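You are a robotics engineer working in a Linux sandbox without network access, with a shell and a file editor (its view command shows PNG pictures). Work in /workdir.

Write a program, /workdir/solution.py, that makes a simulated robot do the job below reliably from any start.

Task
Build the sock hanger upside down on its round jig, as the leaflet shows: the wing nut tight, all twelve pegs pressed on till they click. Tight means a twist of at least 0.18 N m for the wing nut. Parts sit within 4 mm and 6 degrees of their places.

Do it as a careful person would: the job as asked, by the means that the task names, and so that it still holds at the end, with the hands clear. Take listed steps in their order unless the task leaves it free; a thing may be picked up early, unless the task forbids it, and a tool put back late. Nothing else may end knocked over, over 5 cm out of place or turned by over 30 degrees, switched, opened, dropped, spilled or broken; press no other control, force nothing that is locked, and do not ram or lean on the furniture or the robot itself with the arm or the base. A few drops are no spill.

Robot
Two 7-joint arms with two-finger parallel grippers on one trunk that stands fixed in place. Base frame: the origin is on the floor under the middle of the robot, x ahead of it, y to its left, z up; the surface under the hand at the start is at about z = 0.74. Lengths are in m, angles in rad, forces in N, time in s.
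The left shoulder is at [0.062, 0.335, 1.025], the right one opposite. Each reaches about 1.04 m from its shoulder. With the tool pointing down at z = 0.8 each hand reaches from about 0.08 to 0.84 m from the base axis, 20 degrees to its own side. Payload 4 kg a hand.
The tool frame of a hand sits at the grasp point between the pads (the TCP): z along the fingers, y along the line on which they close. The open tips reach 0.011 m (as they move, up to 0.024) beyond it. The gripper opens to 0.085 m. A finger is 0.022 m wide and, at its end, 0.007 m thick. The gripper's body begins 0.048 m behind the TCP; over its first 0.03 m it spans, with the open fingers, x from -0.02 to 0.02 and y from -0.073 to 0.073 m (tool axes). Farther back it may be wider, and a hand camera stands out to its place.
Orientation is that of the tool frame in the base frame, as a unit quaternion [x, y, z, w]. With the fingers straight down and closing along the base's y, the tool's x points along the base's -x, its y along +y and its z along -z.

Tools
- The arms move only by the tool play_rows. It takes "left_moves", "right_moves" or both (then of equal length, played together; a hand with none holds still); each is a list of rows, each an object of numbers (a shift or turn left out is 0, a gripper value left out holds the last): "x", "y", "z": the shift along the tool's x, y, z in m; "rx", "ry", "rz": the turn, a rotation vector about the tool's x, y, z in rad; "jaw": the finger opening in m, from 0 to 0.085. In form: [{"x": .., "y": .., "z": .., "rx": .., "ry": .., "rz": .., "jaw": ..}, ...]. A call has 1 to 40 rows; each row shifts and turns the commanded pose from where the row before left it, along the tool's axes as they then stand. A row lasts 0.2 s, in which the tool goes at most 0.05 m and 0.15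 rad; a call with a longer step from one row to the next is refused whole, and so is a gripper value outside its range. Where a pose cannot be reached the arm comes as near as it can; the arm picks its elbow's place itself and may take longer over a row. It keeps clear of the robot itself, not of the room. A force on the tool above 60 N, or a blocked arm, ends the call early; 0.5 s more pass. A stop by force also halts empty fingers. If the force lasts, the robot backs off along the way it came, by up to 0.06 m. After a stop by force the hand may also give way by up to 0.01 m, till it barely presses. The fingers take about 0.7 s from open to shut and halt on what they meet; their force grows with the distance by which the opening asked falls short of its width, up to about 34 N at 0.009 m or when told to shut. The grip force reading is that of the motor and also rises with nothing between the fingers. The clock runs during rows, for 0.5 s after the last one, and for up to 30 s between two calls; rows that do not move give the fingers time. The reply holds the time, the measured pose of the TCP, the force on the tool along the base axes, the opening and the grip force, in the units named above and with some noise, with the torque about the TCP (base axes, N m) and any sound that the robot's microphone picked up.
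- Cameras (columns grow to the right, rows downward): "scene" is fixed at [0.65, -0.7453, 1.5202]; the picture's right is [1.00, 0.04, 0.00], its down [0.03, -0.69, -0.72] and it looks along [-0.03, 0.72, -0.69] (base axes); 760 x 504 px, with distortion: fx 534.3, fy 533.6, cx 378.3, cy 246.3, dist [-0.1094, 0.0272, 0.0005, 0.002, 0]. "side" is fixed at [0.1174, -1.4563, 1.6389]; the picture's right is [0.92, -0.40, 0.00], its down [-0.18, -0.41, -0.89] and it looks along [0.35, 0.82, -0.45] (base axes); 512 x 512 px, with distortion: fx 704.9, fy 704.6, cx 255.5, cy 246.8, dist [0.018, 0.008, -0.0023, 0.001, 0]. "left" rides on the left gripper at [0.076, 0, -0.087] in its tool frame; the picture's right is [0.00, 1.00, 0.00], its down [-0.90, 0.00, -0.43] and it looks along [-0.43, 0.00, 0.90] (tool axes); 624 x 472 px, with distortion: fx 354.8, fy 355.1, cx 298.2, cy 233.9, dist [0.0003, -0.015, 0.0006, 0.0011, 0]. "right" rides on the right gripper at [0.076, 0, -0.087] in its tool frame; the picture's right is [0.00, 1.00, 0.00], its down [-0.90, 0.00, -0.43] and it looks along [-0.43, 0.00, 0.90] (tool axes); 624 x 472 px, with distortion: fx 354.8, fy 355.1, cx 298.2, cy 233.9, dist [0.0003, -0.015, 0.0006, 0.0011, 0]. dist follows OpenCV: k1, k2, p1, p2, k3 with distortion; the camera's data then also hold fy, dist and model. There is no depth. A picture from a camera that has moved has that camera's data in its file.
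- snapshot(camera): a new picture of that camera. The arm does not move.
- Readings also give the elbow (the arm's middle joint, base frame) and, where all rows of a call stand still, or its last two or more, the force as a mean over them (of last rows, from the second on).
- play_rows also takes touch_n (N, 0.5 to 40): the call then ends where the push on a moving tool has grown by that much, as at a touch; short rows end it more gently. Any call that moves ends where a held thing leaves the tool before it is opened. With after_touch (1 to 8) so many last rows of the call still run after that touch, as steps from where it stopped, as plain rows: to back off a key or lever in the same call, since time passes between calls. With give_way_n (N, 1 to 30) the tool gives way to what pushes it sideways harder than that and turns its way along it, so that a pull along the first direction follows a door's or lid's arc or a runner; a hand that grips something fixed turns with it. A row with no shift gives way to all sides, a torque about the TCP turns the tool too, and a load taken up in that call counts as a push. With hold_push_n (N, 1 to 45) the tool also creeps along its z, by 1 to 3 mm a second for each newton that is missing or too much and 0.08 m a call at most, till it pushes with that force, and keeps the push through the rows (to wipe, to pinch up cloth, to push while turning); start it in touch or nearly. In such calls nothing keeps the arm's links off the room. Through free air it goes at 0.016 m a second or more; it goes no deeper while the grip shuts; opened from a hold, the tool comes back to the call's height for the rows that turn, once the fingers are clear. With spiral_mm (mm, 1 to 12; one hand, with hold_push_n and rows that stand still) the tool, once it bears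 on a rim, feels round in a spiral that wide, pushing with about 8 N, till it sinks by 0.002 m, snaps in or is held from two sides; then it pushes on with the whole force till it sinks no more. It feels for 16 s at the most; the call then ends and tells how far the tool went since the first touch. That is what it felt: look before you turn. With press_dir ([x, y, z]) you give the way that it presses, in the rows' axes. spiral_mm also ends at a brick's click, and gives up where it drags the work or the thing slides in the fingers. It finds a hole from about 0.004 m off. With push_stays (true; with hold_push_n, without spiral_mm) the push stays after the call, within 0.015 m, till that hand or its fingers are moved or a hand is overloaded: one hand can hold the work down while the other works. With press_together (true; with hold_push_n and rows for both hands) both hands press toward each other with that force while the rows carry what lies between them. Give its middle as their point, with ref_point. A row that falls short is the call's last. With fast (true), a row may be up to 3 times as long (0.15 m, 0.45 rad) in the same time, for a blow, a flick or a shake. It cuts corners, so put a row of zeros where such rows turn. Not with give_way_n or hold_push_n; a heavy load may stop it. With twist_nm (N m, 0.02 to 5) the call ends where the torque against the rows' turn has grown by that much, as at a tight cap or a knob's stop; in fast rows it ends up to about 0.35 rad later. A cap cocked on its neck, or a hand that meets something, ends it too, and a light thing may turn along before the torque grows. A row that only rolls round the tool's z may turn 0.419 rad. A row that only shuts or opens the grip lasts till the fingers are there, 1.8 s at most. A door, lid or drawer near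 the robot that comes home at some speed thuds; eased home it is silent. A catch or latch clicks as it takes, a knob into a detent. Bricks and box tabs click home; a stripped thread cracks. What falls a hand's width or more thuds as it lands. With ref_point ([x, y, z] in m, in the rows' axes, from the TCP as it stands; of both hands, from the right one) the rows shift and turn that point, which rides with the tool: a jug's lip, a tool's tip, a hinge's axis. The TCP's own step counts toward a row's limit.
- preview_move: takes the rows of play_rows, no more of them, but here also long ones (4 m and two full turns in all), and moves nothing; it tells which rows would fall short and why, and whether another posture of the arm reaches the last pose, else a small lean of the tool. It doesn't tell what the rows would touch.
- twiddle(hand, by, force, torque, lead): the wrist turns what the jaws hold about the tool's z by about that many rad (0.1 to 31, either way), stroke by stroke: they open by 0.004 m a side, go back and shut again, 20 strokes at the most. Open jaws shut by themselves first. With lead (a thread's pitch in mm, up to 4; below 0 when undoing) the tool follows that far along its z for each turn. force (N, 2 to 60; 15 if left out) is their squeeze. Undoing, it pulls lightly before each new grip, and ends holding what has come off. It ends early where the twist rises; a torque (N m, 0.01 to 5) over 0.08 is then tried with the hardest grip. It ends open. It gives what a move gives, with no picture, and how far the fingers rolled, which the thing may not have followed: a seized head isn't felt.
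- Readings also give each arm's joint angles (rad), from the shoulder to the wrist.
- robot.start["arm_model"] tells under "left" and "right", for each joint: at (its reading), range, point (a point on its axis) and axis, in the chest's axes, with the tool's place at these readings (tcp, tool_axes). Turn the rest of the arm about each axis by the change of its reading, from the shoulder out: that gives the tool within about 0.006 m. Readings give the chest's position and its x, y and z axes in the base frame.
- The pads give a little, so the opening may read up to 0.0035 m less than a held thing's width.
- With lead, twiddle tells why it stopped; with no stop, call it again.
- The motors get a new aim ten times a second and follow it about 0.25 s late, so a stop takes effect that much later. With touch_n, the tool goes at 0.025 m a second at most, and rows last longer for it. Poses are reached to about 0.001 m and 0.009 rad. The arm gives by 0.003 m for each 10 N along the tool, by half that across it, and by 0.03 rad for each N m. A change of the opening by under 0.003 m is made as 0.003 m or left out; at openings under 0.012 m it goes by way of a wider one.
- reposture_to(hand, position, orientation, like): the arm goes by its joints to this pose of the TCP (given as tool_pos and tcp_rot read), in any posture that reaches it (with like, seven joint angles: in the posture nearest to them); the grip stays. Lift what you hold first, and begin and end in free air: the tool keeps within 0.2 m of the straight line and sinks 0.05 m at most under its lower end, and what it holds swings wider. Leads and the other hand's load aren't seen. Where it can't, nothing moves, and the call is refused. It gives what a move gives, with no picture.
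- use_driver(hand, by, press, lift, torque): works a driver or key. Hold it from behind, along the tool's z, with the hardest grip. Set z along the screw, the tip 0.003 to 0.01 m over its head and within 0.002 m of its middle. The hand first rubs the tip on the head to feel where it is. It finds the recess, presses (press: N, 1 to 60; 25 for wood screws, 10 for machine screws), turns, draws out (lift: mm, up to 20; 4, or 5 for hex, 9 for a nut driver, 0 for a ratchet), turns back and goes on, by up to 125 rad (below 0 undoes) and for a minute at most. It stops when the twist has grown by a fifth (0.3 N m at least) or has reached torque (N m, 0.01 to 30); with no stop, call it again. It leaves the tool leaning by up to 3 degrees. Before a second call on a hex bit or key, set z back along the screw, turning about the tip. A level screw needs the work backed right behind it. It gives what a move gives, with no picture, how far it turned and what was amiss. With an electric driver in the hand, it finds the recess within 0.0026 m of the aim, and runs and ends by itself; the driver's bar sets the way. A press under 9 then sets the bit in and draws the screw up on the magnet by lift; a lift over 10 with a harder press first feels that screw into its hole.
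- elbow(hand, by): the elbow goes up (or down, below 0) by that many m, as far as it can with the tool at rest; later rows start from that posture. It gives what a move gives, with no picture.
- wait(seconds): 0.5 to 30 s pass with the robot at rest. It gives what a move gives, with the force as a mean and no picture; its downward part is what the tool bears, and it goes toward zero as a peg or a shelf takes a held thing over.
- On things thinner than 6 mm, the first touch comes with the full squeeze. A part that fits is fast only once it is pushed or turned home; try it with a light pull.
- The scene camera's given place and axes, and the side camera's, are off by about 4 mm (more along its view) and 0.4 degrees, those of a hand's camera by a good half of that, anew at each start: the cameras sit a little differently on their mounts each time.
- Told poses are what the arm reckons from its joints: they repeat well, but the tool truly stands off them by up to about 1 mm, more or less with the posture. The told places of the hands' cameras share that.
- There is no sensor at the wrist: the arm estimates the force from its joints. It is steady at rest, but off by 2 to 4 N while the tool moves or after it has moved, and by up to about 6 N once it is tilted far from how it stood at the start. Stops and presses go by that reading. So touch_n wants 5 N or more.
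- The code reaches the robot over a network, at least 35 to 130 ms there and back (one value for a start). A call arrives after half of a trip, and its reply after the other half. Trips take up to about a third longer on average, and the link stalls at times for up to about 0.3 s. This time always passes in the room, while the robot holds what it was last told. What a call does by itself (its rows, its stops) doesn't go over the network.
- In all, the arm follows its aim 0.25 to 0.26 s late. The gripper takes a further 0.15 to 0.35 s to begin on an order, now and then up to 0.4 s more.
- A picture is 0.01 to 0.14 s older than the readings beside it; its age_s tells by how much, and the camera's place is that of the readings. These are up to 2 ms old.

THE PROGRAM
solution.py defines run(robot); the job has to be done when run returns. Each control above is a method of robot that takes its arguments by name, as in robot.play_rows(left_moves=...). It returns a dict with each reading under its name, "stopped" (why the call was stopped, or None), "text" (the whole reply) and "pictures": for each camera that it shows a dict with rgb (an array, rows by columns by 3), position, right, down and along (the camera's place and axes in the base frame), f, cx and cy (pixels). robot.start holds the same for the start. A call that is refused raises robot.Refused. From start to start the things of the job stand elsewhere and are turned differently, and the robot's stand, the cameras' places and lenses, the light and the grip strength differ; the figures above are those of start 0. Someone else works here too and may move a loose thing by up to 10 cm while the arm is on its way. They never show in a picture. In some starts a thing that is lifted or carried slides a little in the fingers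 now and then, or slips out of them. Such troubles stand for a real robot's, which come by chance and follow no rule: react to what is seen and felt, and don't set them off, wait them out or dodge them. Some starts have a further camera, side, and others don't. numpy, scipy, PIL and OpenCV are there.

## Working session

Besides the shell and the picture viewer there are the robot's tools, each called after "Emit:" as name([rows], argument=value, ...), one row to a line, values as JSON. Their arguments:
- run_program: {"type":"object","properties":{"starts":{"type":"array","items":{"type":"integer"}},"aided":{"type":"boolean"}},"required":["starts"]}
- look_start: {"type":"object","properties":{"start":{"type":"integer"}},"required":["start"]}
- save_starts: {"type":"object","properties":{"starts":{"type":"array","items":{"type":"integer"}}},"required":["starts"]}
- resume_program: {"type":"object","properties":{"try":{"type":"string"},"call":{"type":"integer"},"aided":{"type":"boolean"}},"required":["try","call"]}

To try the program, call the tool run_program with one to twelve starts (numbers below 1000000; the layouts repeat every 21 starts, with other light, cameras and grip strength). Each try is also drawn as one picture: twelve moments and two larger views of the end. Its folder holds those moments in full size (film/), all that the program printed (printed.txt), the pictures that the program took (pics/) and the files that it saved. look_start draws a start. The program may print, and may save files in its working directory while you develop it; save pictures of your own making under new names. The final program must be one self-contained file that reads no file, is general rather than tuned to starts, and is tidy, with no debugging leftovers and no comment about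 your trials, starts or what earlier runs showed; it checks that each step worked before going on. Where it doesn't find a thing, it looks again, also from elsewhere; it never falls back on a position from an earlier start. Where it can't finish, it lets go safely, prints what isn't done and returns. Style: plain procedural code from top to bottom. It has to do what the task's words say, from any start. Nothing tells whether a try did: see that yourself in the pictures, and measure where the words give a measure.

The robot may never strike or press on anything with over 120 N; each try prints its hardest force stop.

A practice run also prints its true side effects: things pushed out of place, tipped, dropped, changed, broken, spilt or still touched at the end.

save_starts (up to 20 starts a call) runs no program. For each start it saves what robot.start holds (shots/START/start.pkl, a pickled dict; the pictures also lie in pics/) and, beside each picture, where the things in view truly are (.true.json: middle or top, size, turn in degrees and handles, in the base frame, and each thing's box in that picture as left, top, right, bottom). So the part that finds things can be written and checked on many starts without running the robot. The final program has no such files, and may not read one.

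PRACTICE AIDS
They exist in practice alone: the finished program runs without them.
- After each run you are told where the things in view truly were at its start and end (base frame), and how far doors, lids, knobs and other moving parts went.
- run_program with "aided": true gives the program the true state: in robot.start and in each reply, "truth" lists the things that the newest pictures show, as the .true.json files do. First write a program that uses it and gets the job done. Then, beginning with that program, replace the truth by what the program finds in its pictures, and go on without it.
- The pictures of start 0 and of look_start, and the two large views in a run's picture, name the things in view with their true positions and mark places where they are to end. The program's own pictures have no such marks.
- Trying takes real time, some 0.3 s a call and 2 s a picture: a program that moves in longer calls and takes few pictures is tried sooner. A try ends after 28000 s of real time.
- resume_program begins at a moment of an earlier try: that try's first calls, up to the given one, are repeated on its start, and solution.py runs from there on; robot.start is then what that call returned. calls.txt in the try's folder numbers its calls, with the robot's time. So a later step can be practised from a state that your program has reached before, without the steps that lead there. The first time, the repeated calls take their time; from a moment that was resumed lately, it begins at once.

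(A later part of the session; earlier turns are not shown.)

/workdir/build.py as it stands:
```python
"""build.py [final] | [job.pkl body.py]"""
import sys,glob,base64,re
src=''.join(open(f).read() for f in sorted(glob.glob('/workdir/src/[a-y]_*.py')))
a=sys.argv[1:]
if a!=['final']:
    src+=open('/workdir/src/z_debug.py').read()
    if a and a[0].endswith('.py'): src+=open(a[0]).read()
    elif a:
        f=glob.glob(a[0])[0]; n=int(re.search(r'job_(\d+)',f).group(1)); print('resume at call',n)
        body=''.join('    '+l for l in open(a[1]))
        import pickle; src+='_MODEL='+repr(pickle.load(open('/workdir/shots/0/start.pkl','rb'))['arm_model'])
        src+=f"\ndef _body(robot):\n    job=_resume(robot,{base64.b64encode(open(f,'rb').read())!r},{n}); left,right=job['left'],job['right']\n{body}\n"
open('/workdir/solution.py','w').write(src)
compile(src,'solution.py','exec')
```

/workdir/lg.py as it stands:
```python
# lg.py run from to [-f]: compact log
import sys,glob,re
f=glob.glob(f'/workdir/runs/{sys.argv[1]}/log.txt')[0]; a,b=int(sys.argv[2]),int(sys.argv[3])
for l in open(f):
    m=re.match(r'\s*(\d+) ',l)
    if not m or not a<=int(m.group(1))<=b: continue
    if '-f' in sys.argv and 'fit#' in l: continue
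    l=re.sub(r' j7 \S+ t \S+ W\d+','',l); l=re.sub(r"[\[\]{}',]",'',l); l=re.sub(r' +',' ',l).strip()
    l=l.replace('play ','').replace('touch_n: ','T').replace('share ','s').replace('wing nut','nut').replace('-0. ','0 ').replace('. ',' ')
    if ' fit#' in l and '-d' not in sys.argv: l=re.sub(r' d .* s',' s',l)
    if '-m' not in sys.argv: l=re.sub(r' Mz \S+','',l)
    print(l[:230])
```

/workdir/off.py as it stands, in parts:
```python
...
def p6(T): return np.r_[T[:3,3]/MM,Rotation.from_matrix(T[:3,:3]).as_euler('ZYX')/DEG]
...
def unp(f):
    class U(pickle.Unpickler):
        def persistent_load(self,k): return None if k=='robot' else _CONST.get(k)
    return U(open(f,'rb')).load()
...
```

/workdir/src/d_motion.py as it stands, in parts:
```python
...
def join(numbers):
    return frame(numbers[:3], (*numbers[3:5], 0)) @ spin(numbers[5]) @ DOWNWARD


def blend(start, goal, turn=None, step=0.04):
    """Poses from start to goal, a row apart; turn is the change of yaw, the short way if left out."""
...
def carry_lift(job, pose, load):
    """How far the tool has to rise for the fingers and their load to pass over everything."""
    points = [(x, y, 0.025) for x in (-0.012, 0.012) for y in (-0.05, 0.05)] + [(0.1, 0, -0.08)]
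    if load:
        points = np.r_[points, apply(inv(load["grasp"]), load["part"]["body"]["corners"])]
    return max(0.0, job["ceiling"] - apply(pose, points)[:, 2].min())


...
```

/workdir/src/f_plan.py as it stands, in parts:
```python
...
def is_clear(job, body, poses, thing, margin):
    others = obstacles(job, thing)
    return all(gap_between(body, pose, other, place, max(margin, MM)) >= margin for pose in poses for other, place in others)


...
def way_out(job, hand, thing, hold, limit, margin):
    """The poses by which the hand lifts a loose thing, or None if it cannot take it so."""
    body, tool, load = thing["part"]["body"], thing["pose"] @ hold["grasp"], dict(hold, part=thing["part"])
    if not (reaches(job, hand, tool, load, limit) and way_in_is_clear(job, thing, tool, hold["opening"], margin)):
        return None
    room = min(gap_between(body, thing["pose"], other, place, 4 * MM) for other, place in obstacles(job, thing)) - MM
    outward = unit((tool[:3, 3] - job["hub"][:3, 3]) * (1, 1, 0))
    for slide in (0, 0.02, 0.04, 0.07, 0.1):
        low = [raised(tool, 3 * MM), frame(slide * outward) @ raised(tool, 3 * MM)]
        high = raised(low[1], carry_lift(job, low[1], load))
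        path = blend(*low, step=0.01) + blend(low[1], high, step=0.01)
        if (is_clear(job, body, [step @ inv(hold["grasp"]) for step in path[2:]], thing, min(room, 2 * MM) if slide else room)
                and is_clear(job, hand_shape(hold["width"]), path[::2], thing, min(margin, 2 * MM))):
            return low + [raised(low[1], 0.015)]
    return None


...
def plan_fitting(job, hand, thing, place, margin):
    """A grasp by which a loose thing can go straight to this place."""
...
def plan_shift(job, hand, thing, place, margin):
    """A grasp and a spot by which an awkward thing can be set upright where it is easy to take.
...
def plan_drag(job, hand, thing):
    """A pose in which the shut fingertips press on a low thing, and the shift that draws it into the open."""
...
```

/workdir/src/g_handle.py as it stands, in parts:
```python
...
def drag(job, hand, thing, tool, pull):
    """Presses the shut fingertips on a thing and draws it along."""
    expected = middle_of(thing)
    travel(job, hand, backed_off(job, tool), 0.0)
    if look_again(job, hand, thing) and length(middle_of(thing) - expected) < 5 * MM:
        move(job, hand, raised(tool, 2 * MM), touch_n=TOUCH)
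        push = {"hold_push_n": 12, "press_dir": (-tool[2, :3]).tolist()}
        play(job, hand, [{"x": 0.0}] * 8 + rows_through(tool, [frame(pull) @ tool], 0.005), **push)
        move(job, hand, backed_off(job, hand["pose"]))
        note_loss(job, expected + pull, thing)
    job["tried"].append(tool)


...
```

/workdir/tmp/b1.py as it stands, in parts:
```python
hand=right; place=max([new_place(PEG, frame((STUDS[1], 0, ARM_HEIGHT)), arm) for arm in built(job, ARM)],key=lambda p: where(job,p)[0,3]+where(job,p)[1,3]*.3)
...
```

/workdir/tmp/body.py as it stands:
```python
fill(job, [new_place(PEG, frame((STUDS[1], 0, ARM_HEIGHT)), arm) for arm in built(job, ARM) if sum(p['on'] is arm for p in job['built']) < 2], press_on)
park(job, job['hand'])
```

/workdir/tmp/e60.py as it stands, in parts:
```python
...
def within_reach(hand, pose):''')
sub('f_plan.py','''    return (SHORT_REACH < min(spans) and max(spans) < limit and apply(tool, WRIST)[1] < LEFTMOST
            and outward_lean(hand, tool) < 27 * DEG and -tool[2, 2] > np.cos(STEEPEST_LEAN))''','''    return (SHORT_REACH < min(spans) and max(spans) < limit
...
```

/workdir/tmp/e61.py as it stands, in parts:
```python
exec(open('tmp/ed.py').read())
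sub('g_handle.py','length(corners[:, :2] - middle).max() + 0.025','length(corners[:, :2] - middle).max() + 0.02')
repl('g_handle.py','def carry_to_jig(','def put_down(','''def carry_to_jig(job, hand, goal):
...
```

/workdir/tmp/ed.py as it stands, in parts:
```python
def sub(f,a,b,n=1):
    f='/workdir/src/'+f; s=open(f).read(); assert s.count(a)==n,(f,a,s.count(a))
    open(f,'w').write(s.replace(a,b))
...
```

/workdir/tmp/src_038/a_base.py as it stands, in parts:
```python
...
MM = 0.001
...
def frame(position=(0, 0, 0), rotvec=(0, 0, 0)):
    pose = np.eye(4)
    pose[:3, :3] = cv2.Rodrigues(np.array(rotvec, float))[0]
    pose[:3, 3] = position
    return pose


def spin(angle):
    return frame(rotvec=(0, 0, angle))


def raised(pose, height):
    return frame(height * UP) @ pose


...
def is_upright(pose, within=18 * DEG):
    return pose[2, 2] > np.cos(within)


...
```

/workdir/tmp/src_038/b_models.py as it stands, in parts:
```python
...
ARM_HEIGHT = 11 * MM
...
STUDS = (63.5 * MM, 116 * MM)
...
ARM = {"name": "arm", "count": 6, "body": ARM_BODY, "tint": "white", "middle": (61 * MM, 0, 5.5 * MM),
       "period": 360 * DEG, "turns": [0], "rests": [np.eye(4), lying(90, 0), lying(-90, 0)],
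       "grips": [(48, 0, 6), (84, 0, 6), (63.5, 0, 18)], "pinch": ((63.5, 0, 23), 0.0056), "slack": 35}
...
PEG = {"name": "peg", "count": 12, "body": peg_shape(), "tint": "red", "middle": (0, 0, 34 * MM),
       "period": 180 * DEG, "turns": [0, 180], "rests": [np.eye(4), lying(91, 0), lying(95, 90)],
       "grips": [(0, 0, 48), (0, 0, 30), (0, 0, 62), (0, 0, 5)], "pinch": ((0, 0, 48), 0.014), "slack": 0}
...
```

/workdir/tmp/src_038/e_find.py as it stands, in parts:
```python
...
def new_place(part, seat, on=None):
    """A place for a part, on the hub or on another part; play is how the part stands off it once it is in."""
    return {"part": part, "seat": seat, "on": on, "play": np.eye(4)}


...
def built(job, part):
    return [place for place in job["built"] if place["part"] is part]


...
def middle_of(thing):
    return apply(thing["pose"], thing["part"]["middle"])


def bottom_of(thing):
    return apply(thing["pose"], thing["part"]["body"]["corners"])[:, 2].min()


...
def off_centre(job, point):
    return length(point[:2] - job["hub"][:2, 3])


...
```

```bash
cd /workdir && python lg.py 039_start88 800 930 | cut -c1-240 | grep -v "hub v"
```

```text
800 > fill
800 > fetch right
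800 > drag right peg
801 r 17 583.4 -179.5 818.6 66.3 51.5 -12.9 F -0.1 -2.5 3.9 w 0.0 q-1.0/-0.2/-0.3 E0.33/-0.60/1.19
802 fit#0 v0 peg 618.6 -156 747 171.2 0 91 s0.92
803 r 4 619.8 -135.9 777.9 66.2 52 -12.8 F -1.8 -2.1 3.8 w 0.0 q-1.0/-0.1/-0.3 E0.38/-0.57/1.15 T14
804 r 14 598.6 -154 775.5 66.9 52.5 -13.7 F 0.9 0.3 11.8 w 0.0 q-1.0/-0.1/-0.3 E0.37/-0.59/1.14 hold_push_n: 12 press_dir: 0.7865024421254331 0.13868160093981208 0.6018150231520484
805 r 4 571.2 -185.7 800.1 66.2 52 -12.8 F -1.2 -2.5 3.3 w 0.0 q-1.0/-0.1/-0.3 E0.33/-0.62/1.17
805 > note_loss peg
805 > hunt right peg
806 elbo r 0 571.4 -185.6 800.4 66.2 52 -12.8 F -1.1 -1.8 3.8 w 0.0 q-0.1/1.1/-0.8 E0.37/-0.40/1.30 hand: right by: 0.2 right hand out of reach approached as far as the arm can: row 1
807 r 36 638.8 -251.7 919.4 -121 -22.2 -25.1 F 1.1 -3.6 2.4 w 85.1 q-1.9/1.1/1.8 E0.42/-0.53/1.08
809 elbo r 0 639.1 -251.5 919 -121.2 -22.2 -25.1 F 1.3 -3.0 1.9 w 85.1 q-0.3/-0.2/1.5 E0.39/-0.42/1.26 hand: right by: 0.2
810 r 9 590 -160.1 952.3 -120.3 -4.9 0.3 F 0.3 -1.4 2.6 w 85.1 q-0.2/0.0/1.2 E0.30/-0.29/1.37
812 r 9 486.2 -159 918.5 -121.1 -21.9 24.8 F -1.0 -1.4 3.7 w 85.1 q0.4/0.6/0.1 E0.14/-0.25/1.43
813 scan v1 peg True missing 0 W1774
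813 loose (p/91 600 -142 740 172 0.72)
813 > drag right peg
814 r 33 602.6 -151.2 826.1 60.7 -3.4 9.3 F 0.0 -2.1 2.6 w 0.0 q0.6/-0.6/1.4 E0.36/-0.15/1.25
815 fit#1 v4 peg 594.7 -176.5 747 171.6 0 91 s0.84
816 r 4 592.4 -148.7 778.6 60.1 -3.4 9.3 F 0.8 -1.0 1.4 w 0.0 q0.6/-0.6/1.2 E0.37/-0.14/1.24 T14
817 r 15 562.7 -148.3 764.6 60.1 -3.2 9.3 F 1.7 -1.2 4.1 w 0.0 q0.6/-0.6/1.1 E0.36/-0.14/1.25 hold_push_n: 12 press_dir: -0.0593911746138847 -0.1631759111665348 0.984807753012208
818 r 4 571.2 -149.4 812.4 60.1 -3.4 9.3 F 1.0 -1.6 1.2 w 0.0 q0.6/-0.6/1.3 E0.35/-0.14/1.27
818 > note_loss peg
818 > hunt right peg
819 r 25 470.5 -202.8 919.5 160.1 -21.7 -25.2 F -1.3 -2.1 5.0 w 84.7 q-0.3/-1.0/0.2 E0.15/-0.35/1.43
821 r 9 551 -135.7 951.8 160.1 -5 0.2 F -0.8 -1.7 3.4 w 84.7 q0.3/-0.1/1.1 E0.25/-0.20/1.38
823 r 9 530.9 -32.3 918.7 160.2 -21.9 25 F -0.5 -0.9 2.7 w 84.7 q0.5/0.1/1.4 E0.23/-0.04/1.28
824 scan v5 peg True missing 0 W1843
824 loose (p/90 607 -142 740 169 0.78)
824 > drag right peg
825 r 26 607.4 -170.3 830.7 57.1 23.8 14.7 F -0.6 -2.7 3.0 w 0.0 q0.4/-0.9/1.1 E0.37/-0.25/1.30
826 fit#2 v8 peg 600.7 -175.5 746.9 169.2 0 91 s0.76
827 r 4 607.3 -141.7 780.7 56.8 24.1 15.1 F -0.5 -2.3 4.0 w 0.0 q0.4/-1.0/1.0 E0.39/-0.24/1.27 T14
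828 r 20 552.2 -142.6 766.1 57 24.5 14.4 F 5.5 -2.1 11.9 w 0.0 q0.3/-1.1/0.9 E0.37/-0.24/1.29 hold_push_n: 12 press_dir: 0.4065742997269625 -0.23473578139294546 0.882947592858927
829 r 4 547.8 -165.9 805.1 56.8 24.2 14.7 F 0.0 -1.2 2.3 w 0.0 q0.4/-1.0/1.0 E0.35/-0.25/1.32
829 > note_loss peg
829 > hunt right peg
830 r 27 510.7 -252.9 918.1 -158.9 -21.9 -25 F 0.4 -3.1 2.5 w 84.7 q-0.0/-0.8/0.9 E0.24/-0.38/1.40
832 r 9 529.2 -149.6 952.6 -159 -5 -0.1 F -1.2 -1.6 3.4 w 84.7 q0.4/-0.2/1.0 E0.23/-0.22/1.40
834 r 9 447 -85.5 918.3 -159.1 -21.7 24.8 F 0.1 -2.6 3.8 w 84.7 q0.8/0.3/0.7 E0.09/-0.11/1.38
835 scan v9 peg True missing 0 W1914
836 r 12 574.4 -252 919.7 -161.1 -22.2 -24.8 F 0.0 -1.7 3.3 w 84.7 q-0.1/-0.7/0.9 E0.28/-0.39/1.38
838 r 9 596.8 -150.4 952.1 -161.5 -4.8 -0.1 F -0.9 -2.9 2.8 w 84.7 q0.2/-0.1/1.1 E0.29/-0.24/1.37
840 r 9 515.9 -81.8 917.7 -161.3 -22 24.8 F 0.6 -0.5 2.5 w 84.7 q0.5/0.4/0.8 E0.16/-0.12/1.37
841 scan v12 peg True missing 0 W1950
841 loose (p/91 615 -143 740 164 0.62)
841 > drag right peg
842 r 27 590.8 -158.7 834.1 63 24.1 -14.9 F -0.3 -3.6 4.8 w 0.0 q0.2/-1.1/0.2 E0.29/-0.25/1.37
843 fit#3 v15 peg 604.9 -176.3 747 163.8 0 91 s0.83
844 r 4 615.5 -143.8 780 63 24.1 -14.9 F -0.4 -2.6 4.4 w 0.0 q-0.1/-1.3/0.1 E0.35/-0.27/1.33 T14
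845 r 21 558.3 -143 778.4 63.4 24.2 -15.5 F 2.3 -2.2 12.9 w 0.0 q-0.5/-1.1/-0.3 E0.36/-0.36/1.32 hold_push_n: 12 press_dir: 0.40657429972696263 0.23473578139294532 0.882947592858927
846 r 4 534.8 -154.3 817.6 63.2 23.8 -15.2 F 0.8 -1.2 3.4 w 0.0 q-0.4/-1.2/-0.1 E0.31/-0.34/1.36
846 > note_loss peg
846 > hunt right peg
847 r 35 597 -253.1 917.2 -119.3 -22 -25.5 F -0.1 -2.7 3.7 w 85.1 q-0.2/-0.4/1.5 E0.37/-0.40/1.30
849 r 9 546 -160 952.4 -119.6 -5.2 0.1 F -0.7 -1.4 1.5 w 85.1 q-0.0/-0.1/1.1 E0.26/-0.28/1.39
851 r 9 440.3 -164.2 918.3 -119.1 -21.8 25 F -0.3 -2.3 4.3 w 85.1 q0.6/0.8/0.1 E0.10/-0.25/1.44
852 scan v16 peg True missing 0 W2023
852 loose (p/91 558 -144 740 163 0.78)
852 > pick_up right peg
853 r 10 554.7 -143.9 815.7 -121.9 -15.1 0.1 F 0.1 -1.7 3.0 w 31.5 q-0.1/-0.2/0.5 E0.32/-0.29/1.35
854 fit#4 v19 peg 547.6 -176.6 746.9 163.1 0 91 s0.61
855 r 3 555.8 -140 801.4 -121.6 -14.8 -0.1 F -0.5 -1.8 4.5 w 31.5 q-0.1/-0.2/0.5 E0.33/-0.29/1.34
856 r 3 560.7 -134 770.5 -122.1 -15.2 0.1 F 0.8 -2.0 3.6 w 31.5 q-0.1/-0.2/0.4 E0.35/-0.28/1.32 T14
857 r 3 561 -131.9 767.6 -121.5 -15.1 0.1 F 0.2 -2.2 2.3 w 31.5 q-0.1/-0.2/0.4 E0.35/-0.28/1.32
858 r 1 561 -131.9 767.6 -121.5 -15.1 0.1 F 0.2 -2.2 2.4 w 17.1 q-0.1/-0.2/0.4 E0.35/-0.28/1.32
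859 r 5 560.7 -132.6 785.5 -122.1 -14.7 -0.3 F -0.1 -1.3 2.6 w 17.1 q-0.1/-0.2/0.5 E0.34/-0.28/1.33
859 > put_down right peg
860 r 12 740.6 -305.2 885.3 -91.9 -15 0.2 F 1.5 -2.4 3.2 w 17.1 q-0.2/-0.1/1.4 E0.42/-0.39/1.23
861 r 5 741.1 -304.1 782.2 -92 -15 0 F 0.9 -1.8 2.2 w 17.1 q-0.2/-0.1/1.2 E0.44/-0.40/1.19
862 r 3 741.3 -304.6 767.6 -92 -15 0.1 F 1.6 -2.8 6.0 w 17.1 q-0.2/-0.1/1.2 E0.45/-0.40/1.18 T14
862 > let_go right
863 r 1 741.2 -305.1 766.3 -92 -15 0.1 F 1.9 -2.1 4.1 w 31.8 q-0.2/-0.1/1.2 E0.45/-0.40/1.18
864 r 3 741.3 -312.6 796.1 -91.8 -15 0.1 F 0.4 -2.7 3.3 w 31.8 q-0.2/-0.1/1.2 E0.44/-0.40/1.19
864 > note_loss peg
864 > hunt right peg
865 r 15 719.1 -422.4 917.7 -138.8 -22.2 -25.1 F 0.4 -2.1 3.7 w 85.1 q-0.3/-0.3/1.9 E0.43/-0.49/1.14
867 r 9 729.7 -330.1 952.6 -138.7 -4.9 0.1 F -0.3 -2.1 2.2 w 85.1 q-0.1/0.0/1.5 E0.40/-0.35/1.28
869 r 9 630.3 -297.5 918.7 -138.9 -22.1 24.8 F -0.4 -2.1 3.1 w 85.1 q0.2/0.3/0.2 E0.24/-0.28/1.40
870 scan v20 peg True missing 0 W2078
870 loose (p/91 741 -317 740 -179 0.68)
870 > pick_up right peg
871 r 27 740.3 -276.5 812.2 90.6 -25.2 -0.2 F 1.2 -2.1 3.2 w 29.7 q0.7/-0.2/1.4 E0.43/-0.17/1.15
872 fit#5 v23 peg 741.5 -352.1 746.9 -178.9 0 91 s0.79
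873 r 3 740.1 -283.2 798.9 91.1 -25.2 -0.2 F 1.5 -2.1 2.7 w 29.7 q0.7/-0.2/1.4 E0.43/-0.17/1.15
874 r 3 740.6 -296.6 771 91.3 -24.7 0.1 F 0.4 -1.3 2.3 w 29.7 q0.7/-0.2/1.3 E0.43/-0.17/1.14 T14
875 r 3 740.7 -298.3 767.3 90.7 -25.2 0 F 0.9 -1.7 2.0 w 29.7 q0.7/-0.2/1.3 E0.44/-0.17/1.13
876 r 1 740.7 -298.3 767.3 90.7 -25.2 0 F 1.0 -1.7 2.3 w 18.5 q0.7/-0.2/1.3 E0.44/-0.17/1.13
877 r 5 740.1 -298.6 785.2 91.3 -24.7 0.1 F 0.0 -2.4 1.4 w 18.5 q0.7/-0.2/1.4 E0.43/-0.17/1.14
877 > put_down right peg
878 r 9 734.1 -300 803.2 121.3 -25 0.4 F -0.3 -1.2 1.3 w 18.5 q0.6/-0.1/0.9 E0.39/-0.16/1.23
879 r 3 733.7 -300.3 781.2 121 -25.1 -0.2 F -0.2 -1.8 0.8 w 18.5 q0.6/-0.1/0.8 E0.39/-0.16/1.22
880 r 3 734.3 -299.5 767.3 121 -25.2 -0.3 F 0.3 -0.4 4.5 w 18.5 q0.6/-0.1/0.8 E0.40/-0.16/1.21 T14
880 > let_go right
881 r 1 733.8 -299.7 766.1 121.3 -25.1 0.3 F 1.1 -2.0 1.9 w 30.1 q0.6/-0.1/0.8 E0.40/-0.16/1.21
882 r 3 727.2 -288.8 793.6 121.2 -25.1 0.2 F 0.5 -2.5 1.9 w 30.1 q0.6/-0.1/0.9 E0.39/-0.15/1.22
882 > note_loss peg
882 > hunt right peg
883 r 28 718.6 -422.3 918.4 -138.8 -22.3 -24.9 F 0.5 -3.4 3.7 w 85.1 q-0.1/-0.4/1.8 E0.43/-0.49/1.15
885 r 9 729.7 -330.2 952.3 -139 -5 0 F 1.5 -2.9 1.2 w 85.1 q0.1/-0.2/1.5 E0.40/-0.33/1.28
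887 r 9 629.6 -297.5 918.4 -138.8 -21.8 24.9 F 0.6 -1.6 3.7 w 85.1 q0.3/0.1/0.2 E0.24/-0.26/1.40
888 scan v24 peg True missing 0 W2136
888 loose (p/91 744 -315 740 -148 0.68)
888 > pick_up right peg
889 r 22 715.8 -270.5 806.7 121.1 -35 -0.2 F -0.4 -1.0 1.3 w 30.1 q0.9/-0.3/0.8 E0.34/-0.07/1.19
890 fit#6 v27 peg 761.6 -345.5 746.9 -148.4 0 91 s0.80
891 r 3 721.3 -279.1 795.1 121.6 -34.9 0.2 F -0.3 -1.6 1.9 w 30.1 q0.9/-0.3/0.8 E0.35/-0.07/1.18
892 r 3 729.4 -294.3 769.9 122.1 -34.9 0.3 F 0.0 -1.6 2.5 w 30.1 q0.9/-0.3/0.7 E0.37/-0.08/1.17 T14
893 r 3 731.6 -296.1 766.4 121.3 -34.9 -0.3 F 0.1 -1.1 3.0 w 30.1 q0.9/-0.3/0.7 E0.37/-0.08/1.17
894 r 1 731.5 -296.1 766.4 121.3 -34.9 -0.3 F 0.1 -1.2 3.1 w 17.5 q0.9/-0.3/0.7 E0.37/-0.08/1.17
895 r 5 731.8 -296.7 784.9 121.5 -35 0.1 F -0.4 -1.2 0.9 w 17.5 q0.9/-0.3/0.8 E0.36/-0.08/1.17
895 > put_down right peg
896 r 22 733.3 -334.2 836.5 61.9 56 -0.4 F 0.9 -2.5 4.9 w 17.5 q0.1/-1.3/1.2 E0.41/-0.46/1.23
897 r 3 733.9 -334.9 812.4 62 55.9 -0.2 F -0.5 -3.9 4.0 w 17.5 q0.1/-1.3/1.2 E0.41/-0.46/1.21
898 r 3 735.2 -335.1 797.1 62.1 56.1 -0.4 F -0.9 -2.3 6.3 w 17.5 q0.1/-1.3/1.2 E0.42/-0.47/1.20 T14
898 > let_go right
899 r 1 734.6 -335.4 795.6 61.6 56 0.1 F -0.2 -2.7 4.5 w 30.4 q0.1/-1.3/1.2 E0.42/-0.47/1.20
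900 r 3 723.4 -356.9 812.9 61.6 56 0.1 F -0.2 -1.2 3.2 w 30.4 q0.1/-1.3/1.2 E0.41/-0.48/1.21
900 > pick_up right peg
901 r 26 729.2 -309.7 856.8 151.5 -14.8 0 F 0.6 -2.1 2.9 w 27.3 q0.4/-0.2/0.9 E0.38/-0.24/1.29
902 fit#7 v28 peg 745.2 -317.2 740.1 153.4 0 0 s0.54
903 r 3 734 -311.3 842.4 153.5 -15.2 0.1 F 1.2 -1.0 1.7 w 27.3 q0.4/-0.2/0.9 E0.38/-0.25/1.28
904 r 3 741.7 -315.2 812.6 153 -14.8 -0.3 F 0.7 -1.0 3.3 w 27.3 q0.4/-0.2/0.8 E0.40/-0.25/1.26 T14
905 r 3 742.1 -315.7 809.3 153.7 -15.2 0.1 F 0.7 -1.3 2.8 w 27.3 q0.4/-0.2/0.8 E0.40/-0.25/1.26
906 r 1 742.1 -315.7 809.2 153.7 -15.2 0.1 F 0.8 -1.2 2.6 w 12.3 q0.4/-0.2/0.8 E0.40/-0.25/1.26
907 r 5 742 -315.2 826.4 153.2 -15 0.5 F 0.8 -1.5 2.6 w 11.9 q0.4/-0.2/0.9 E0.39/-0.25/1.27
907 > press_on right peg
907 > line_up right peg
908 r 4 742.3 -315.9 844.8 153.2 -15 0.5 F 0.8 -2.1 3.3 w 11.9 q0.4/-0.2/0.9 E0.39/-0.25/1.27
909 r 12 742 -314.8 843.9 -153.3 -15.2 -0.5 F 0.6 -0.7 1.8 w 11.9 q-0.0/-0.2/0.9 E0.39/-0.35/1.29
910 r 13 558.2 -59.8 941.2 -153.1 -14.6 0.1 F 0.5 -1.8 3.0 w 11.9 q0.1/-0.0/0.8 E0.24/-0.22/1.39
911 fit#8 v29 peg held 560.1 -58.8 871.9 -153.1 -0.4 0 s0.97
912 r 5 559.4 -62.1 922.1 -153.1 -15.2 0.2 F 1.3 -1.0 3.7 w 11.9 q0.1/-0.0/0.8 E0.25/-0.22/1.39
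913 fit#9 v30 peg held 561.9 -60.6 853.1 -153.1 0.1 0 s0.97
913 lined True 0.5 19.5 0.4
914 r 7 559.9 -61.8 908.8 -153.1 -15.2 0.2 F -2.3 -4.1 14.6 w 11.9 q0.1/-0.0/0.7 E0.25/-0.22/1.38
915 r 4 559.4 -62.2 907.4 -153.1 -15.9 0.1 F -0.3 -1.9 16.8 w 11.9 q0.1/-0.0/0.7 E0.25/-0.22/1.38
916 r 4 560.4 -62.1 906.7 -153 -15.4 0 F -1.0 -1.6 21.5 w 11.9 q0.1/-0.0/0.7 E0.26/-0.22/1.38
917 r 4 560.4 -62 902.6 -153 -15.5 0 F 0.9 -2.2 23.0 w 11.9 q0.1/-0.0/0.7 E0.26/-0.22/1.38 heard: snap
918 r 4 561.1 -62.6 902.6 -152.5 -15.4 -0.1 F 0.8 -1.1 5.2 w 11.9 q0.1/-0.1/0.7 E0.26/-0.22/1.38
918 pressed 1.5 -0.2 0.6 -0.2 heard: snap
918 > let_go right
919 r 1 560.9 -62.6 901.5 -153.1 -15.4 -0.1 F 0.8 -2.6 2.7 w 28.0 q0.1/-0.0/0.7 E0.26/-0.22/1.38
920 r 3 554.4 -66.4 931.4 -153.1 -15.4 -0.1 F 0.6 -2.1 3.3 w 28.0 q0.1/-0.0/0.8 E0.24/-0.23/1.39
920 > is_in_place right peg
921 fit#10 v31 peg 564 -60.4 833.8 -153.4 0.5 -0.3 s0.99
921 in place True
922 r 14 420.6 -396.7 1054.6 -179.8 -0.2 0.2 F 0.2 -2.3 2.5 w 85.1 q0.3/-0.0/1.3 E0.12/-0.33/1.44
```

```bash
cd /workdir && cat > tmp/t64.py <<'EOF'
# pegs fallen between the board and the jig
exec(open('/workdir/off.py').read())
part=PEG; N=int(sys.argv[1]); rng=np.random.default_rng(2)
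base=unp('/workdir/runs/038_start88/job_0814_hunt.pkl'); base['tried']=[]; hand=base['right']; hand['load']=None
real=[t['pose'] for t in base['loose']]
base['loose']=[]
place=[new_place(PEG, frame((STUDS[1], 0, ARM_HEIGHT)), arm) for arm in built(base, ARM) if sum(p['on'] is arm for p in base['built']) < 2][0]
res=[]
for k in range(N):
    while 1:
        job=dict(base,tried=[])
        xy=np.array([rng.uniform(.55,.8),rng.uniform(-.19,-.1)])
        rest=part['rests'][1+(rng.random()<0.2)]
        t={'part':part,'pose':spin(rng.uniform(0,6.3))@rest,'merit':1}
        t['pose']=frame(np.r_[xy-middle_of(t)[:2],job['table']-bottom_of(t)])@t['pose']
        if k==0: t['pose']=real[0]
        r=off_centre(job,middle_of(t))
        if .125<r<.2 and is_clear(job,part['body'],[t['pose']],t,0): break
    job['loose']=job['loose']+[t]; first='%s r%.0f'%(np.r_[middle_of(t)[:2]*1e3,p6(t['pose'])[[3,4,5]]].round(),r*1e3); steps=[]; t0=time.time()
    for _ in range(6):
        done=None
        for m in (3*MM,MM):
            if plan_fitting(job,hand,t,place,m): done='fit'; break
            if p:=plan_shift(job,hand,t,place,m):
                done='S' if is_upright(t['pose']) else 'U' if p[1]['pose'][2,2]>.7 else 'L'; done+='!'*(m<2*MM)
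                break
        if not done and (p:=plan_drag(job,hand,t)): done='D'; t['pose']=frame(p[1])@t['pose']
        steps.append(done or 'NONE')
        if done!='D': break
    res.append(' '.join(steps))
    if len(steps)>1 or not done or time.time()-t0>20 or k==0: print(k,first,res[-1],'%.0fs'%(time.time()-t0),flush=True)
print(sorted({(res.count(a),a) for a in res},reverse=True))
EOF
(timeout 560 python tmp/t64.py 40 > tmp/o1.txt 2>&1 &); sleep 8
cat > tmp/e62.py <<'EOF'
exec(open('tmp/ed.py').read())
sub('f_plan.py','''    for slide in (0, 0.02, 0.04, 0.07, 0.1):
        low = [raised(tool, 3 * MM), frame(slide * outward) @ raised(tool, 3 * MM)]
        high = raised(low[1], carry_lift(job, low[1], load))
        path = blend(*low, step=0.01) + blend(low[1], high, step=0.01)
''','''    for slide, lift in [(0, 3 * MM), *itertools.product((0.02, 0.04, 0.07, 0.1), (3 * MM, 0.012, 0.025))]:
        low = [raised(tool, lift), frame(slide * outward) @ raised(tool, lift)]
        high = raised(low[1], carry_lift(job, low[1], load))
        path = blend(raised(tool, 3 * MM), low[0], step=0.01)[:-1] + blend(*low, step=0.01) + blend(low[1], high, step=0.01)
''')
sub('g_handle.py','"hold_push_n": 12','"hold_push_n": 8')
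EOF
python tmp/e62.py; timeout 550 python tmp/t64.py 40 > tmp/o2.txt 2>&1; sleep 5; cat tmp/o1.txt; echo; cat tmp/o2.txt
```

```text
0 [ 606. -140.  172.   -0.   91.] r162 D L 20s
2 [ 619. -131.   54.    0.   91.] r149 D L 13s
3 [ 658. -130. -131.    0.   91.] r135 D L 4s
4 [ 636. -144.  -80.    0.   91.] r154 D D L! 11s
5 [ 679. -137.  158.    0.   91.] r140 NONE 7s
6 [ 723. -159.   78.    0.   91.] r167 D L 3s
8 [ 672. -134.  -22.    0.   91.] r138 D D U 23s
10 [ 664. -130.  -47.    0.   91.] r134 D D L 14s
16 [ 667. -137. -110.    0.   91.] r141 D D L 4s

0 [ 606. -140.  172.   -0.   91.] r162 L 4s
6 [ 723. -159.   78.    0.   91.] r167 D L 3s
16 [ 667. -137. -110.    0.   91.] r141 D D L 3s
21 [ 729. -169.  179.  -85.  180.] r177 D L! 5s
33 [ 731. -180.   85.    0.   91.] r189 D L 23s
35 [ 686. -162. -100.    0.   91.] r165 D L! 2s
38 [ 754. -159.   88.    0.   91.] r177 D L 3s
[(23, 'L'), (11, 'U'), (3, 'D L'), (2, 'D L!'), (1, 'D D L')]
```

```bash
cd /workdir && pkill -f t64.py; python build.py 'runs/038_start88/job_0800_hunt.pkl' tmp/body.py
```

```text
resume at call 800
```

Emit:
resume_program(try="038_start88", call=800)

```text
start 88: the program ran to its end; ended at 1932 s after 112 calls; force stops 0; side effects: none; picture: runs/040_start88/film.png
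truly, at the start (base frame, m): hanger arm middle [0.54, 0.295, 0.75], turned 90.0 degrees; hanger arm middle [0.589, 0.293, 0.75], turned 85.0 degrees; hanger arm middle [0.636, 0.302, 0.75], turned 85.0 degrees; hanger arm middle [0.687, 0.317, 0.75], turned 89.0 degrees; hanger arm middle [0.731, 0.326, 0.75], turned 85.0 degrees; hanger arm middle [0.811, 0.302, 0.75], turned 72.0 degrees; hub cover middle [0.82, -0.169, 0.744], turned -90.0 degrees; hanger peg middle [0.555, -0.218, 0.784], turned -90.0 degrees; hanger peg middle [0.555, -0.266, 0.784], turned -90.0 degrees; hanger peg middle [0.555, -0.314, 0.784], turned -90.0 degrees; hanger peg middle [0.555, -0.362, 0.784], turned -90.0 degrees; hanger peg middle [0.61, -0.218, 0.784], turned -90.0 degrees; hanger peg middle [0.61, -0.266, 0.784], turned -90.0 degrees; hanger peg middle [0.61, -0.314, 0.784], turned -90.0 degrees; hanger peg middle [0.61, -0.362, 0.784], turned -90.0 degrees; hanger peg middle [0.665, -0.218, 0.784], turned -90.0 degrees
truly, at the end (base frame, m): hanger arm middle [0.611, -0.035, 0.833], turned -153.0 degrees; hanger arm middle [0.758, 0.039, 0.833], turned 27.0 degrees; hanger arm middle [0.754, -0.041, 0.833], turned -32.0 degrees; hanger arm middle [0.68, -0.08, 0.833], turned -93.0 degrees; hanger arm middle [0.689, 0.084, 0.833], turned 87.0 degrees; hanger arm middle [0.616, 0.047, 0.833], turned 147.0 degrees; hub cover middle [0.685, 0.003, 0.838], turned -123.0 degrees; hanger peg middle [0.755, -0.042, 0.868], turned 148.0 degrees; hanger peg middle [0.68, -0.082, 0.868], turned -94.0 degrees; hanger peg middle [0.8, -0.07, 0.868], turned 147.0 degrees; hanger peg middle [0.677, -0.134, 0.868], turned 87.0 degrees; hanger peg middle [0.689, 0.086, 0.868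], turned -92.0 degrees; hanger peg middle [0.563, -0.06, 0.868], turned 27.0 degrees; hanger peg middle [0.806, 0.063, 0.868], turned -153.0 degrees; hanger peg middle [0.571, 0.077, 0.868], turned -33.0 degrees; hanger peg middle [0.759, 0.04, 0.868], turned -153.0 degrees
loss 804; loss 848; loss 867;
```

```bash
cd /workdir && python lg.py 040_start88 800 875 | cut -c1-200 | grep -v "hub v"
```

```text
800 > fill
800 > fetch right
800 > pick_up right peg
801 r 32 569 -174.5 807.2 -128.9 -59.7 0 F -1.1 -2.4 3.7 w 30.8 q-0.7/0.8/-0.5 E0.35/-0.56/1.22
802 fit#0 v0 peg 618.2 -156.9 747.1 171.4 0 91 s0.78
803 r 4 599.7 -136.5 778.5 -128.7 -60.1 0 F -1.2 -1.9 3.6 w 30.8 q-0.7/0.8/-0.6 E0.40/-0.53/1.19
804 r 3 619.1 -117.1 767.2 -127.9 -60.5 1 F 0.1 -5.5 9.9 w 31.5 q-0.6/0.7/-0.6 E0.41/-0.50/1.18 T14
804 > note_loss
804 > let_go right
805 r 1 618.9 -116.8 767.2 -127.9 -60.5 1 F -0.1 -5.4 9.9 w 31.5 q-0.6/0.7/-0.6 E0.41/-0.50/1.18
806 r 4 579.4 -161.1 796.9 -128.5 -60.1 0.1 F -1.9 -2.3 2.9 w 30.8 q-0.7/0.8/-0.5 E0.37/-0.55/1.21
806 > hunt right peg
807 elbo r 0 579.4 -160.7 796.8 -128.3 -60 0.2 F -0.7 -2.4 3.9 w 30.8 q-0.2/1.0/-0.9 E0.40/-0.42/1.26 hand: right by: 0.2 right hand out of reach approached as far as the arm can: row 1
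808 r 16 665.2 -232.4 918.4 -119.8 -22.1 -25.1 F -0.8 -3.0 1.8 w 85.1 q0.2/2.5/-1.7 E0.42/-0.35/1.24
809 r 4 664.9 -232.9 1004.7 -119.9 -22.2 -25 F -0.3 -2.0 2.5 w 85.1 q0.2/2.5/-1.9 E0.41/-0.35/1.25
810 repo r 0 644.5 -231.8 1182.5 -99.5 -29.9 -0.8 F 0.2 -1.0 2.7 w 85.1 q0.2/2.5/-1.9 E0.33/-0.34/1.35 hand: right position: 0.644290178786959 -0.23212729945454014 1.1824843249931092 like: -0.047 0.69
811 repo r 0 735.6 -145.3 1295.2 -70.4 -51.8 39.6 F -1.1 -2.2 2.9 w 85.1 q0.1/2.1/-1.4 E0.31/-0.36/1.36 hand: right position: 0.7355754041001674 -0.14564577020900898 1.2948877768590892 like: -0.106732
812 repo r 0 798.9 -144.2 1433.2 -41.8 -57.8 88.9 F -1.9 -1.9 3.6 w 85.1 q-0.2/1.8/-0.9 E0.29/-0.37/1.38 hand: right position: 0.7986754251508843 -0.14407120419865926 1.4327840378656678 like: -0.16646
813 repo r 0 840.4 -213.8 1498.3 -35.6 -64 118.7 F -2.1 -1.9 3.4 w 85.1 q-0.3/1.5/-0.4 E0.26/-0.38/1.39 hand: right position: 0.8404995865498281 -0.21394726527565655 1.4980033150807752 like: -0.226198
814 repo r 0 850.3 -281.3 1446.1 -68.7 -77.4 103.9 F -1.9 -1.4 2.1 w 85.1 q-0.5/1.2/0.1 E0.24/-0.39/1.40 hand: right position: 0.8501718558377491 -0.2819387705760458 1.4452742430380474 like: -0.285931
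815 repo r 0 792.5 -289.1 1308.2 -155.3 -65.1 23.2 F -2.3 -0.5 3.0 w 85.1 q-0.7/0.9/0.6 E0.21/-0.39/1.41 hand: right position: 0.7927157474729363 -0.289032706556656 1.3088153779957674 like: -0.3456642
816 repo r 0 640.3 -242 1171 -159.2 -33.2 11.4 F 0.5 -1.9 3.6 w 85.1 q-0.9/0.6/1.0 E0.18/-0.39/1.42 hand: right position: 0.6401758849001578 -0.24272011515841851 1.1707593131119287 like: -0.4053971428
817 repo r 0 412.7 -202.2 1107.7 -144.6 -0.2 0.1 F 0.2 -1.6 2.8 w 85.1 q-1.0/0.2/1.5 E0.15/-0.38/1.43 hand: right position: 0.41290851254592864 -0.2025416727286834 1.1073000593045812 like: -0.46513 0.
818 r 12 664.2 -231.5 917.5 -119.8 -21.7 -25.1 F 1.8 -3.1 2.4 w 85.1 q-1.0/0.4/1.6 E0.42/-0.47/1.18
820 r 9 614.3 -141.1 951.9 -120 -5.2 -0.3 F 1.0 -2.3 2.6 w 85.1 q-0.9/0.6/1.3 E0.36/-0.37/1.31
822 r 9 508.6 -142.8 918.4 -119.7 -21.8 25.4 F 0.6 -2.3 2.4 w 85.1 q-0.3/1.2/0.3 E0.19/-0.30/1.42
823 scan v1 peg True missing 1 W51
824 r 13 541.9 -377.3 962.7 -172.3 -22 -25.2 F 0.3 -1.5 2.7 w 85.1 q-1.1/0.1/0.8 E0.17/-0.58/1.34
826 elbo r 0 541.9 -377.1 962.9 -172.3 -22 -25.2 F -0.4 -0.9 3.5 w 85.1 q-0.4/-0.5/0.9 E0.20/-0.46/1.40 hand: right by: 0.2 right hand out of reach approached as far as the arm can: row 1
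827 r 9 592.4 -258.9 1002.1 -172.4 -5 0.1 F 0.3 -2.0 3.5 w 85.1 q0.1/-0.1/1.2 E0.26/-0.29/1.39
829 r 9 510.6 -157.9 964.4 -172.2 -22.2 25.1 F 0.5 -2.7 2.4 w 85.1 q0.5/0.4/0.9 E0.15/-0.16/1.40
830 scan v4 peg True missing 0 W83
831 r 14 568.9 -230.1 917 -158.9 -21.7 -25.2 F -0.2 -0.3 3.8 w 85.1 q-0.4/-0.5/0.8 E0.28/-0.42/1.37
833 r 9 587.5 -127.6 952.1 -159.1 -5.1 -0.1 F -1.2 -2.4 2.2 w 85.1 q-0.0/0.0/1.1 E0.29/-0.25/1.37
835 r 9 503.8 -62.7 919.4 -158.8 -21.8 25 F -1.2 -0.9 3.2 w 85.1 q0.3/0.6/0.8 E0.18/-0.14/1.38
836 scan v7 peg True missing 0 W115
836 loose (p/91 605 -119 740 173 0.59)
836 > pick_up right peg
837 r 19 556.8 -166.3 802.1 -127.1 -60.4 0 F -1.4 -3.4 4.6 w 31.1 q-0.7/0.8/-0.5 E0.36/-0.56/1.21
838 fit#1 v10 peg 601.4 -153.4 747.1 173.2 0 91 s0.90
839 r 4 581.1 -133.8 778.1 -127.2 -60.2 0 F -1.3 -2.6 3.8 w 31.1 q-0.7/0.8/-0.6 E0.39/-0.53/1.19
840 r 3 600.5 -112.7 766.3 -125.9 -60 0.8 F -0.1 -5.7 8.4 w 31.5 q-0.7/0.7/-0.6 E0.41/-0.51/1.18 T14
841 r 3 602 -110.3 763.5 -126.1 -60.2 0.8 F 1.3 -6.3 12.9 w 31.8 q-0.6/0.7/-0.6 E0.41/-0.51/1.17
842 r 1 599.8 -109.2 761.3 -127.2 -60.1 -0.3 F 0.6 -4.0 10.8 w 11.9 q-0.6/0.7/-0.6 E0.41/-0.51/1.17
843 r 7 556.5 -165.2 785 -127.1 -59.7 -0.6 F 0.0 -3.1 4.3 w 11.9 q-0.7/0.9/-0.5 E0.37/-0.56/1.20
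843 > put_down right peg
844 r 11 753.6 -310 799.8 -97 -60 0.1 F -1.3 -3.4 4.6 w 11.9 q-1.7/0.7/1.5 E0.41/-0.56/0.97
845 r 3 754.3 -310.7 778.7 -96.8 -60 0.4 F -1.5 -3.4 4.7 w 11.9 q-1.7/0.7/1.5 E0.41/-0.56/0.95
846 r 3 754.1 -310.2 761.8 -97 -60 0.1 F -1.1 -3.0 4.3 w 11.9 q-1.7/0.7/1.5 E0.41/-0.55/0.95 T14
846 > let_go right
847 r 1 754.2 -310.2 762 -97.7 -59.6 -0.7 F -0.4 -3.4 4.4 w 30.8 q-1.7/0.7/1.5 E0.41/-0.55/0.95
848 r 3 751.2 -336.2 776.8 -97.7 -59.6 -0.7 F 0.8 -2.1 3.4 w 30.8 q-1.7/0.7/1.5 E0.41/-0.56/0.96
848 > note_loss peg
848 > hunt right peg
849 r 16 721.5 -416.3 918.8 -138.8 -22.2 -25.1 F 0.2 -2.0 3.3 w 85.1 q-1.5/0.8/1.9 E0.43/-0.51/1.12
851 r 9 749.6 -330.5 953 -139 -5.4 -0.1 F 0.0 -1.8 3.2 w 85.1 q-1.3/1.1/1.7 E0.43/-0.43/1.19
853 r 9 649 -297.6 917.9 -138.9 -21.5 24.8 F -0.2 -1.4 2.8 w 85.1 q-1.2/1.5/1.0 E0.32/-0.50/1.30
854 scan v11 peg True missing 0 W175
854 loose (p/95 753 -312 740 82 0.82)
854 > pick_up right peg
855 elbo r 0 649.1 -297.5 918.4 -138.9 -21.5 24.8 F -1.7 -1.2 1.6 w 85.1 q-0.3/0.9/0.4 E0.27/-0.35/1.39 hand: right by: 0.2 right hand out of reach approached as far as the arm can: row 1
856 r 26 751.6 -267.4 810.9 97.3 -30 -0.2 F -0.2 -1.8 1.2 w 30.4 q0.1/0.4/1.4 E0.44/-0.20/1.16
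857 fit#2 v14 peg 749.1 -346.6 752.1 81.9 -85 -179.1 s0.88
858 r 3 752.5 -274.4 797.6 96.8 -30 -0.1 F -1.6 -2.0 1.5 w 30.4 q0.1/0.4/1.4 E0.44/-0.20/1.15
859 r 3 754.9 -290.3 770.2 96.8 -30 -0.1 F -0.1 -1.4 3.1 w 30.4 q0.1/0.4/1.3 E0.45/-0.21/1.14 T14
860 r 3 754 -292 767.6 96.8 -30 -0.1 F 0.3 -2.1 2.1 w 30.4 q0.1/0.4/1.3 E0.45/-0.21/1.14
861 r 1 754 -292 767.6 96.8 -30 -0.1 F 0.1 -2.1 2.0 w 11.9 q0.1/0.4/1.3 E0.45/-0.21/1.14
862 r 5 755.2 -292.2 784.9 97.6 -30.1 0.4 F -1.4 -1.5 2.1 w 11.9 q0.1/0.4/1.4 E0.45/-0.21/1.14
862 > put_down right peg
863 r 9 733.1 -298.2 803.4 127.1 -30.1 -0.3 F -0.4 -1.6 2.1 w 11.9 q0.1/0.6/0.8 E0.40/-0.24/1.26
864 r 3 734.3 -298.8 782.1 127.4 -29.9 0.4 F -0.5 -0.1 1.3 w 11.9 q0.1/0.6/0.8 E0.40/-0.23/1.25
865 r 3 734.9 -298.4 767.8 127.2 -30.2 -0.2 F 2.1 -1.8 4.2 w 11.9 q0.1/0.6/0.7 E0.41/-0.23/1.24 T14
865 > let_go right
866 r 1 734.6 -298.5 766.3 126.9 -29.7 -0.5 F 1.2 -1.2 1.3 w 30.1 q0.1/0.6/0.7 E0.41/-0.23/1.24
867 r 3 725.6 -286.4 792.9 127.1 -29.7 -0.4 F -0.5 -0.7 2.5 w 30.1 q0.1/0.6/0.8 E0.39/-0.23/1.26
867 > note_loss peg
867 > hunt right peg
868 r 27 719.7 -421.4 918.8 -138.9 -21.9 -24.7 F 0.4 -2.8 3.3 w 84.7 q-0.7/0.1/1.8 E0.43/-0.50/1.14
870 r 9 728.8 -330.7 951.6 -138.7 -4.8 -0.1 F -0.1 -2.3 2.8 w 84.7 q-0.6/0.4/1.5 E0.40/-0.40/1.26
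872 r 9 629.4 -297.4 918.4 -138.7 -22.1 25.1 F -0.1 -1.5 3.4 w 84.7 q-0.1/0.8/0.3 E0.25/-0.33/1.40
873 scan v15 peg True missing 0 W231
873 loose (p/95 748 -315 740 128 0.82)
873 > pick_up right peg
874 r 21 717 -274.7 806.4 127.9 -34.9 0.3 F -1.2 -2.3 2.3 w 30.4 q0.3/0.5/0.7 E0.37/-0.17/1.26
875 fit#3 v18 peg 768.4 -342.2 752.1 127.7 -85 -179.9 s0.76
```

```bash
cd /workdir && python build.py
```

```text
(no output)
```

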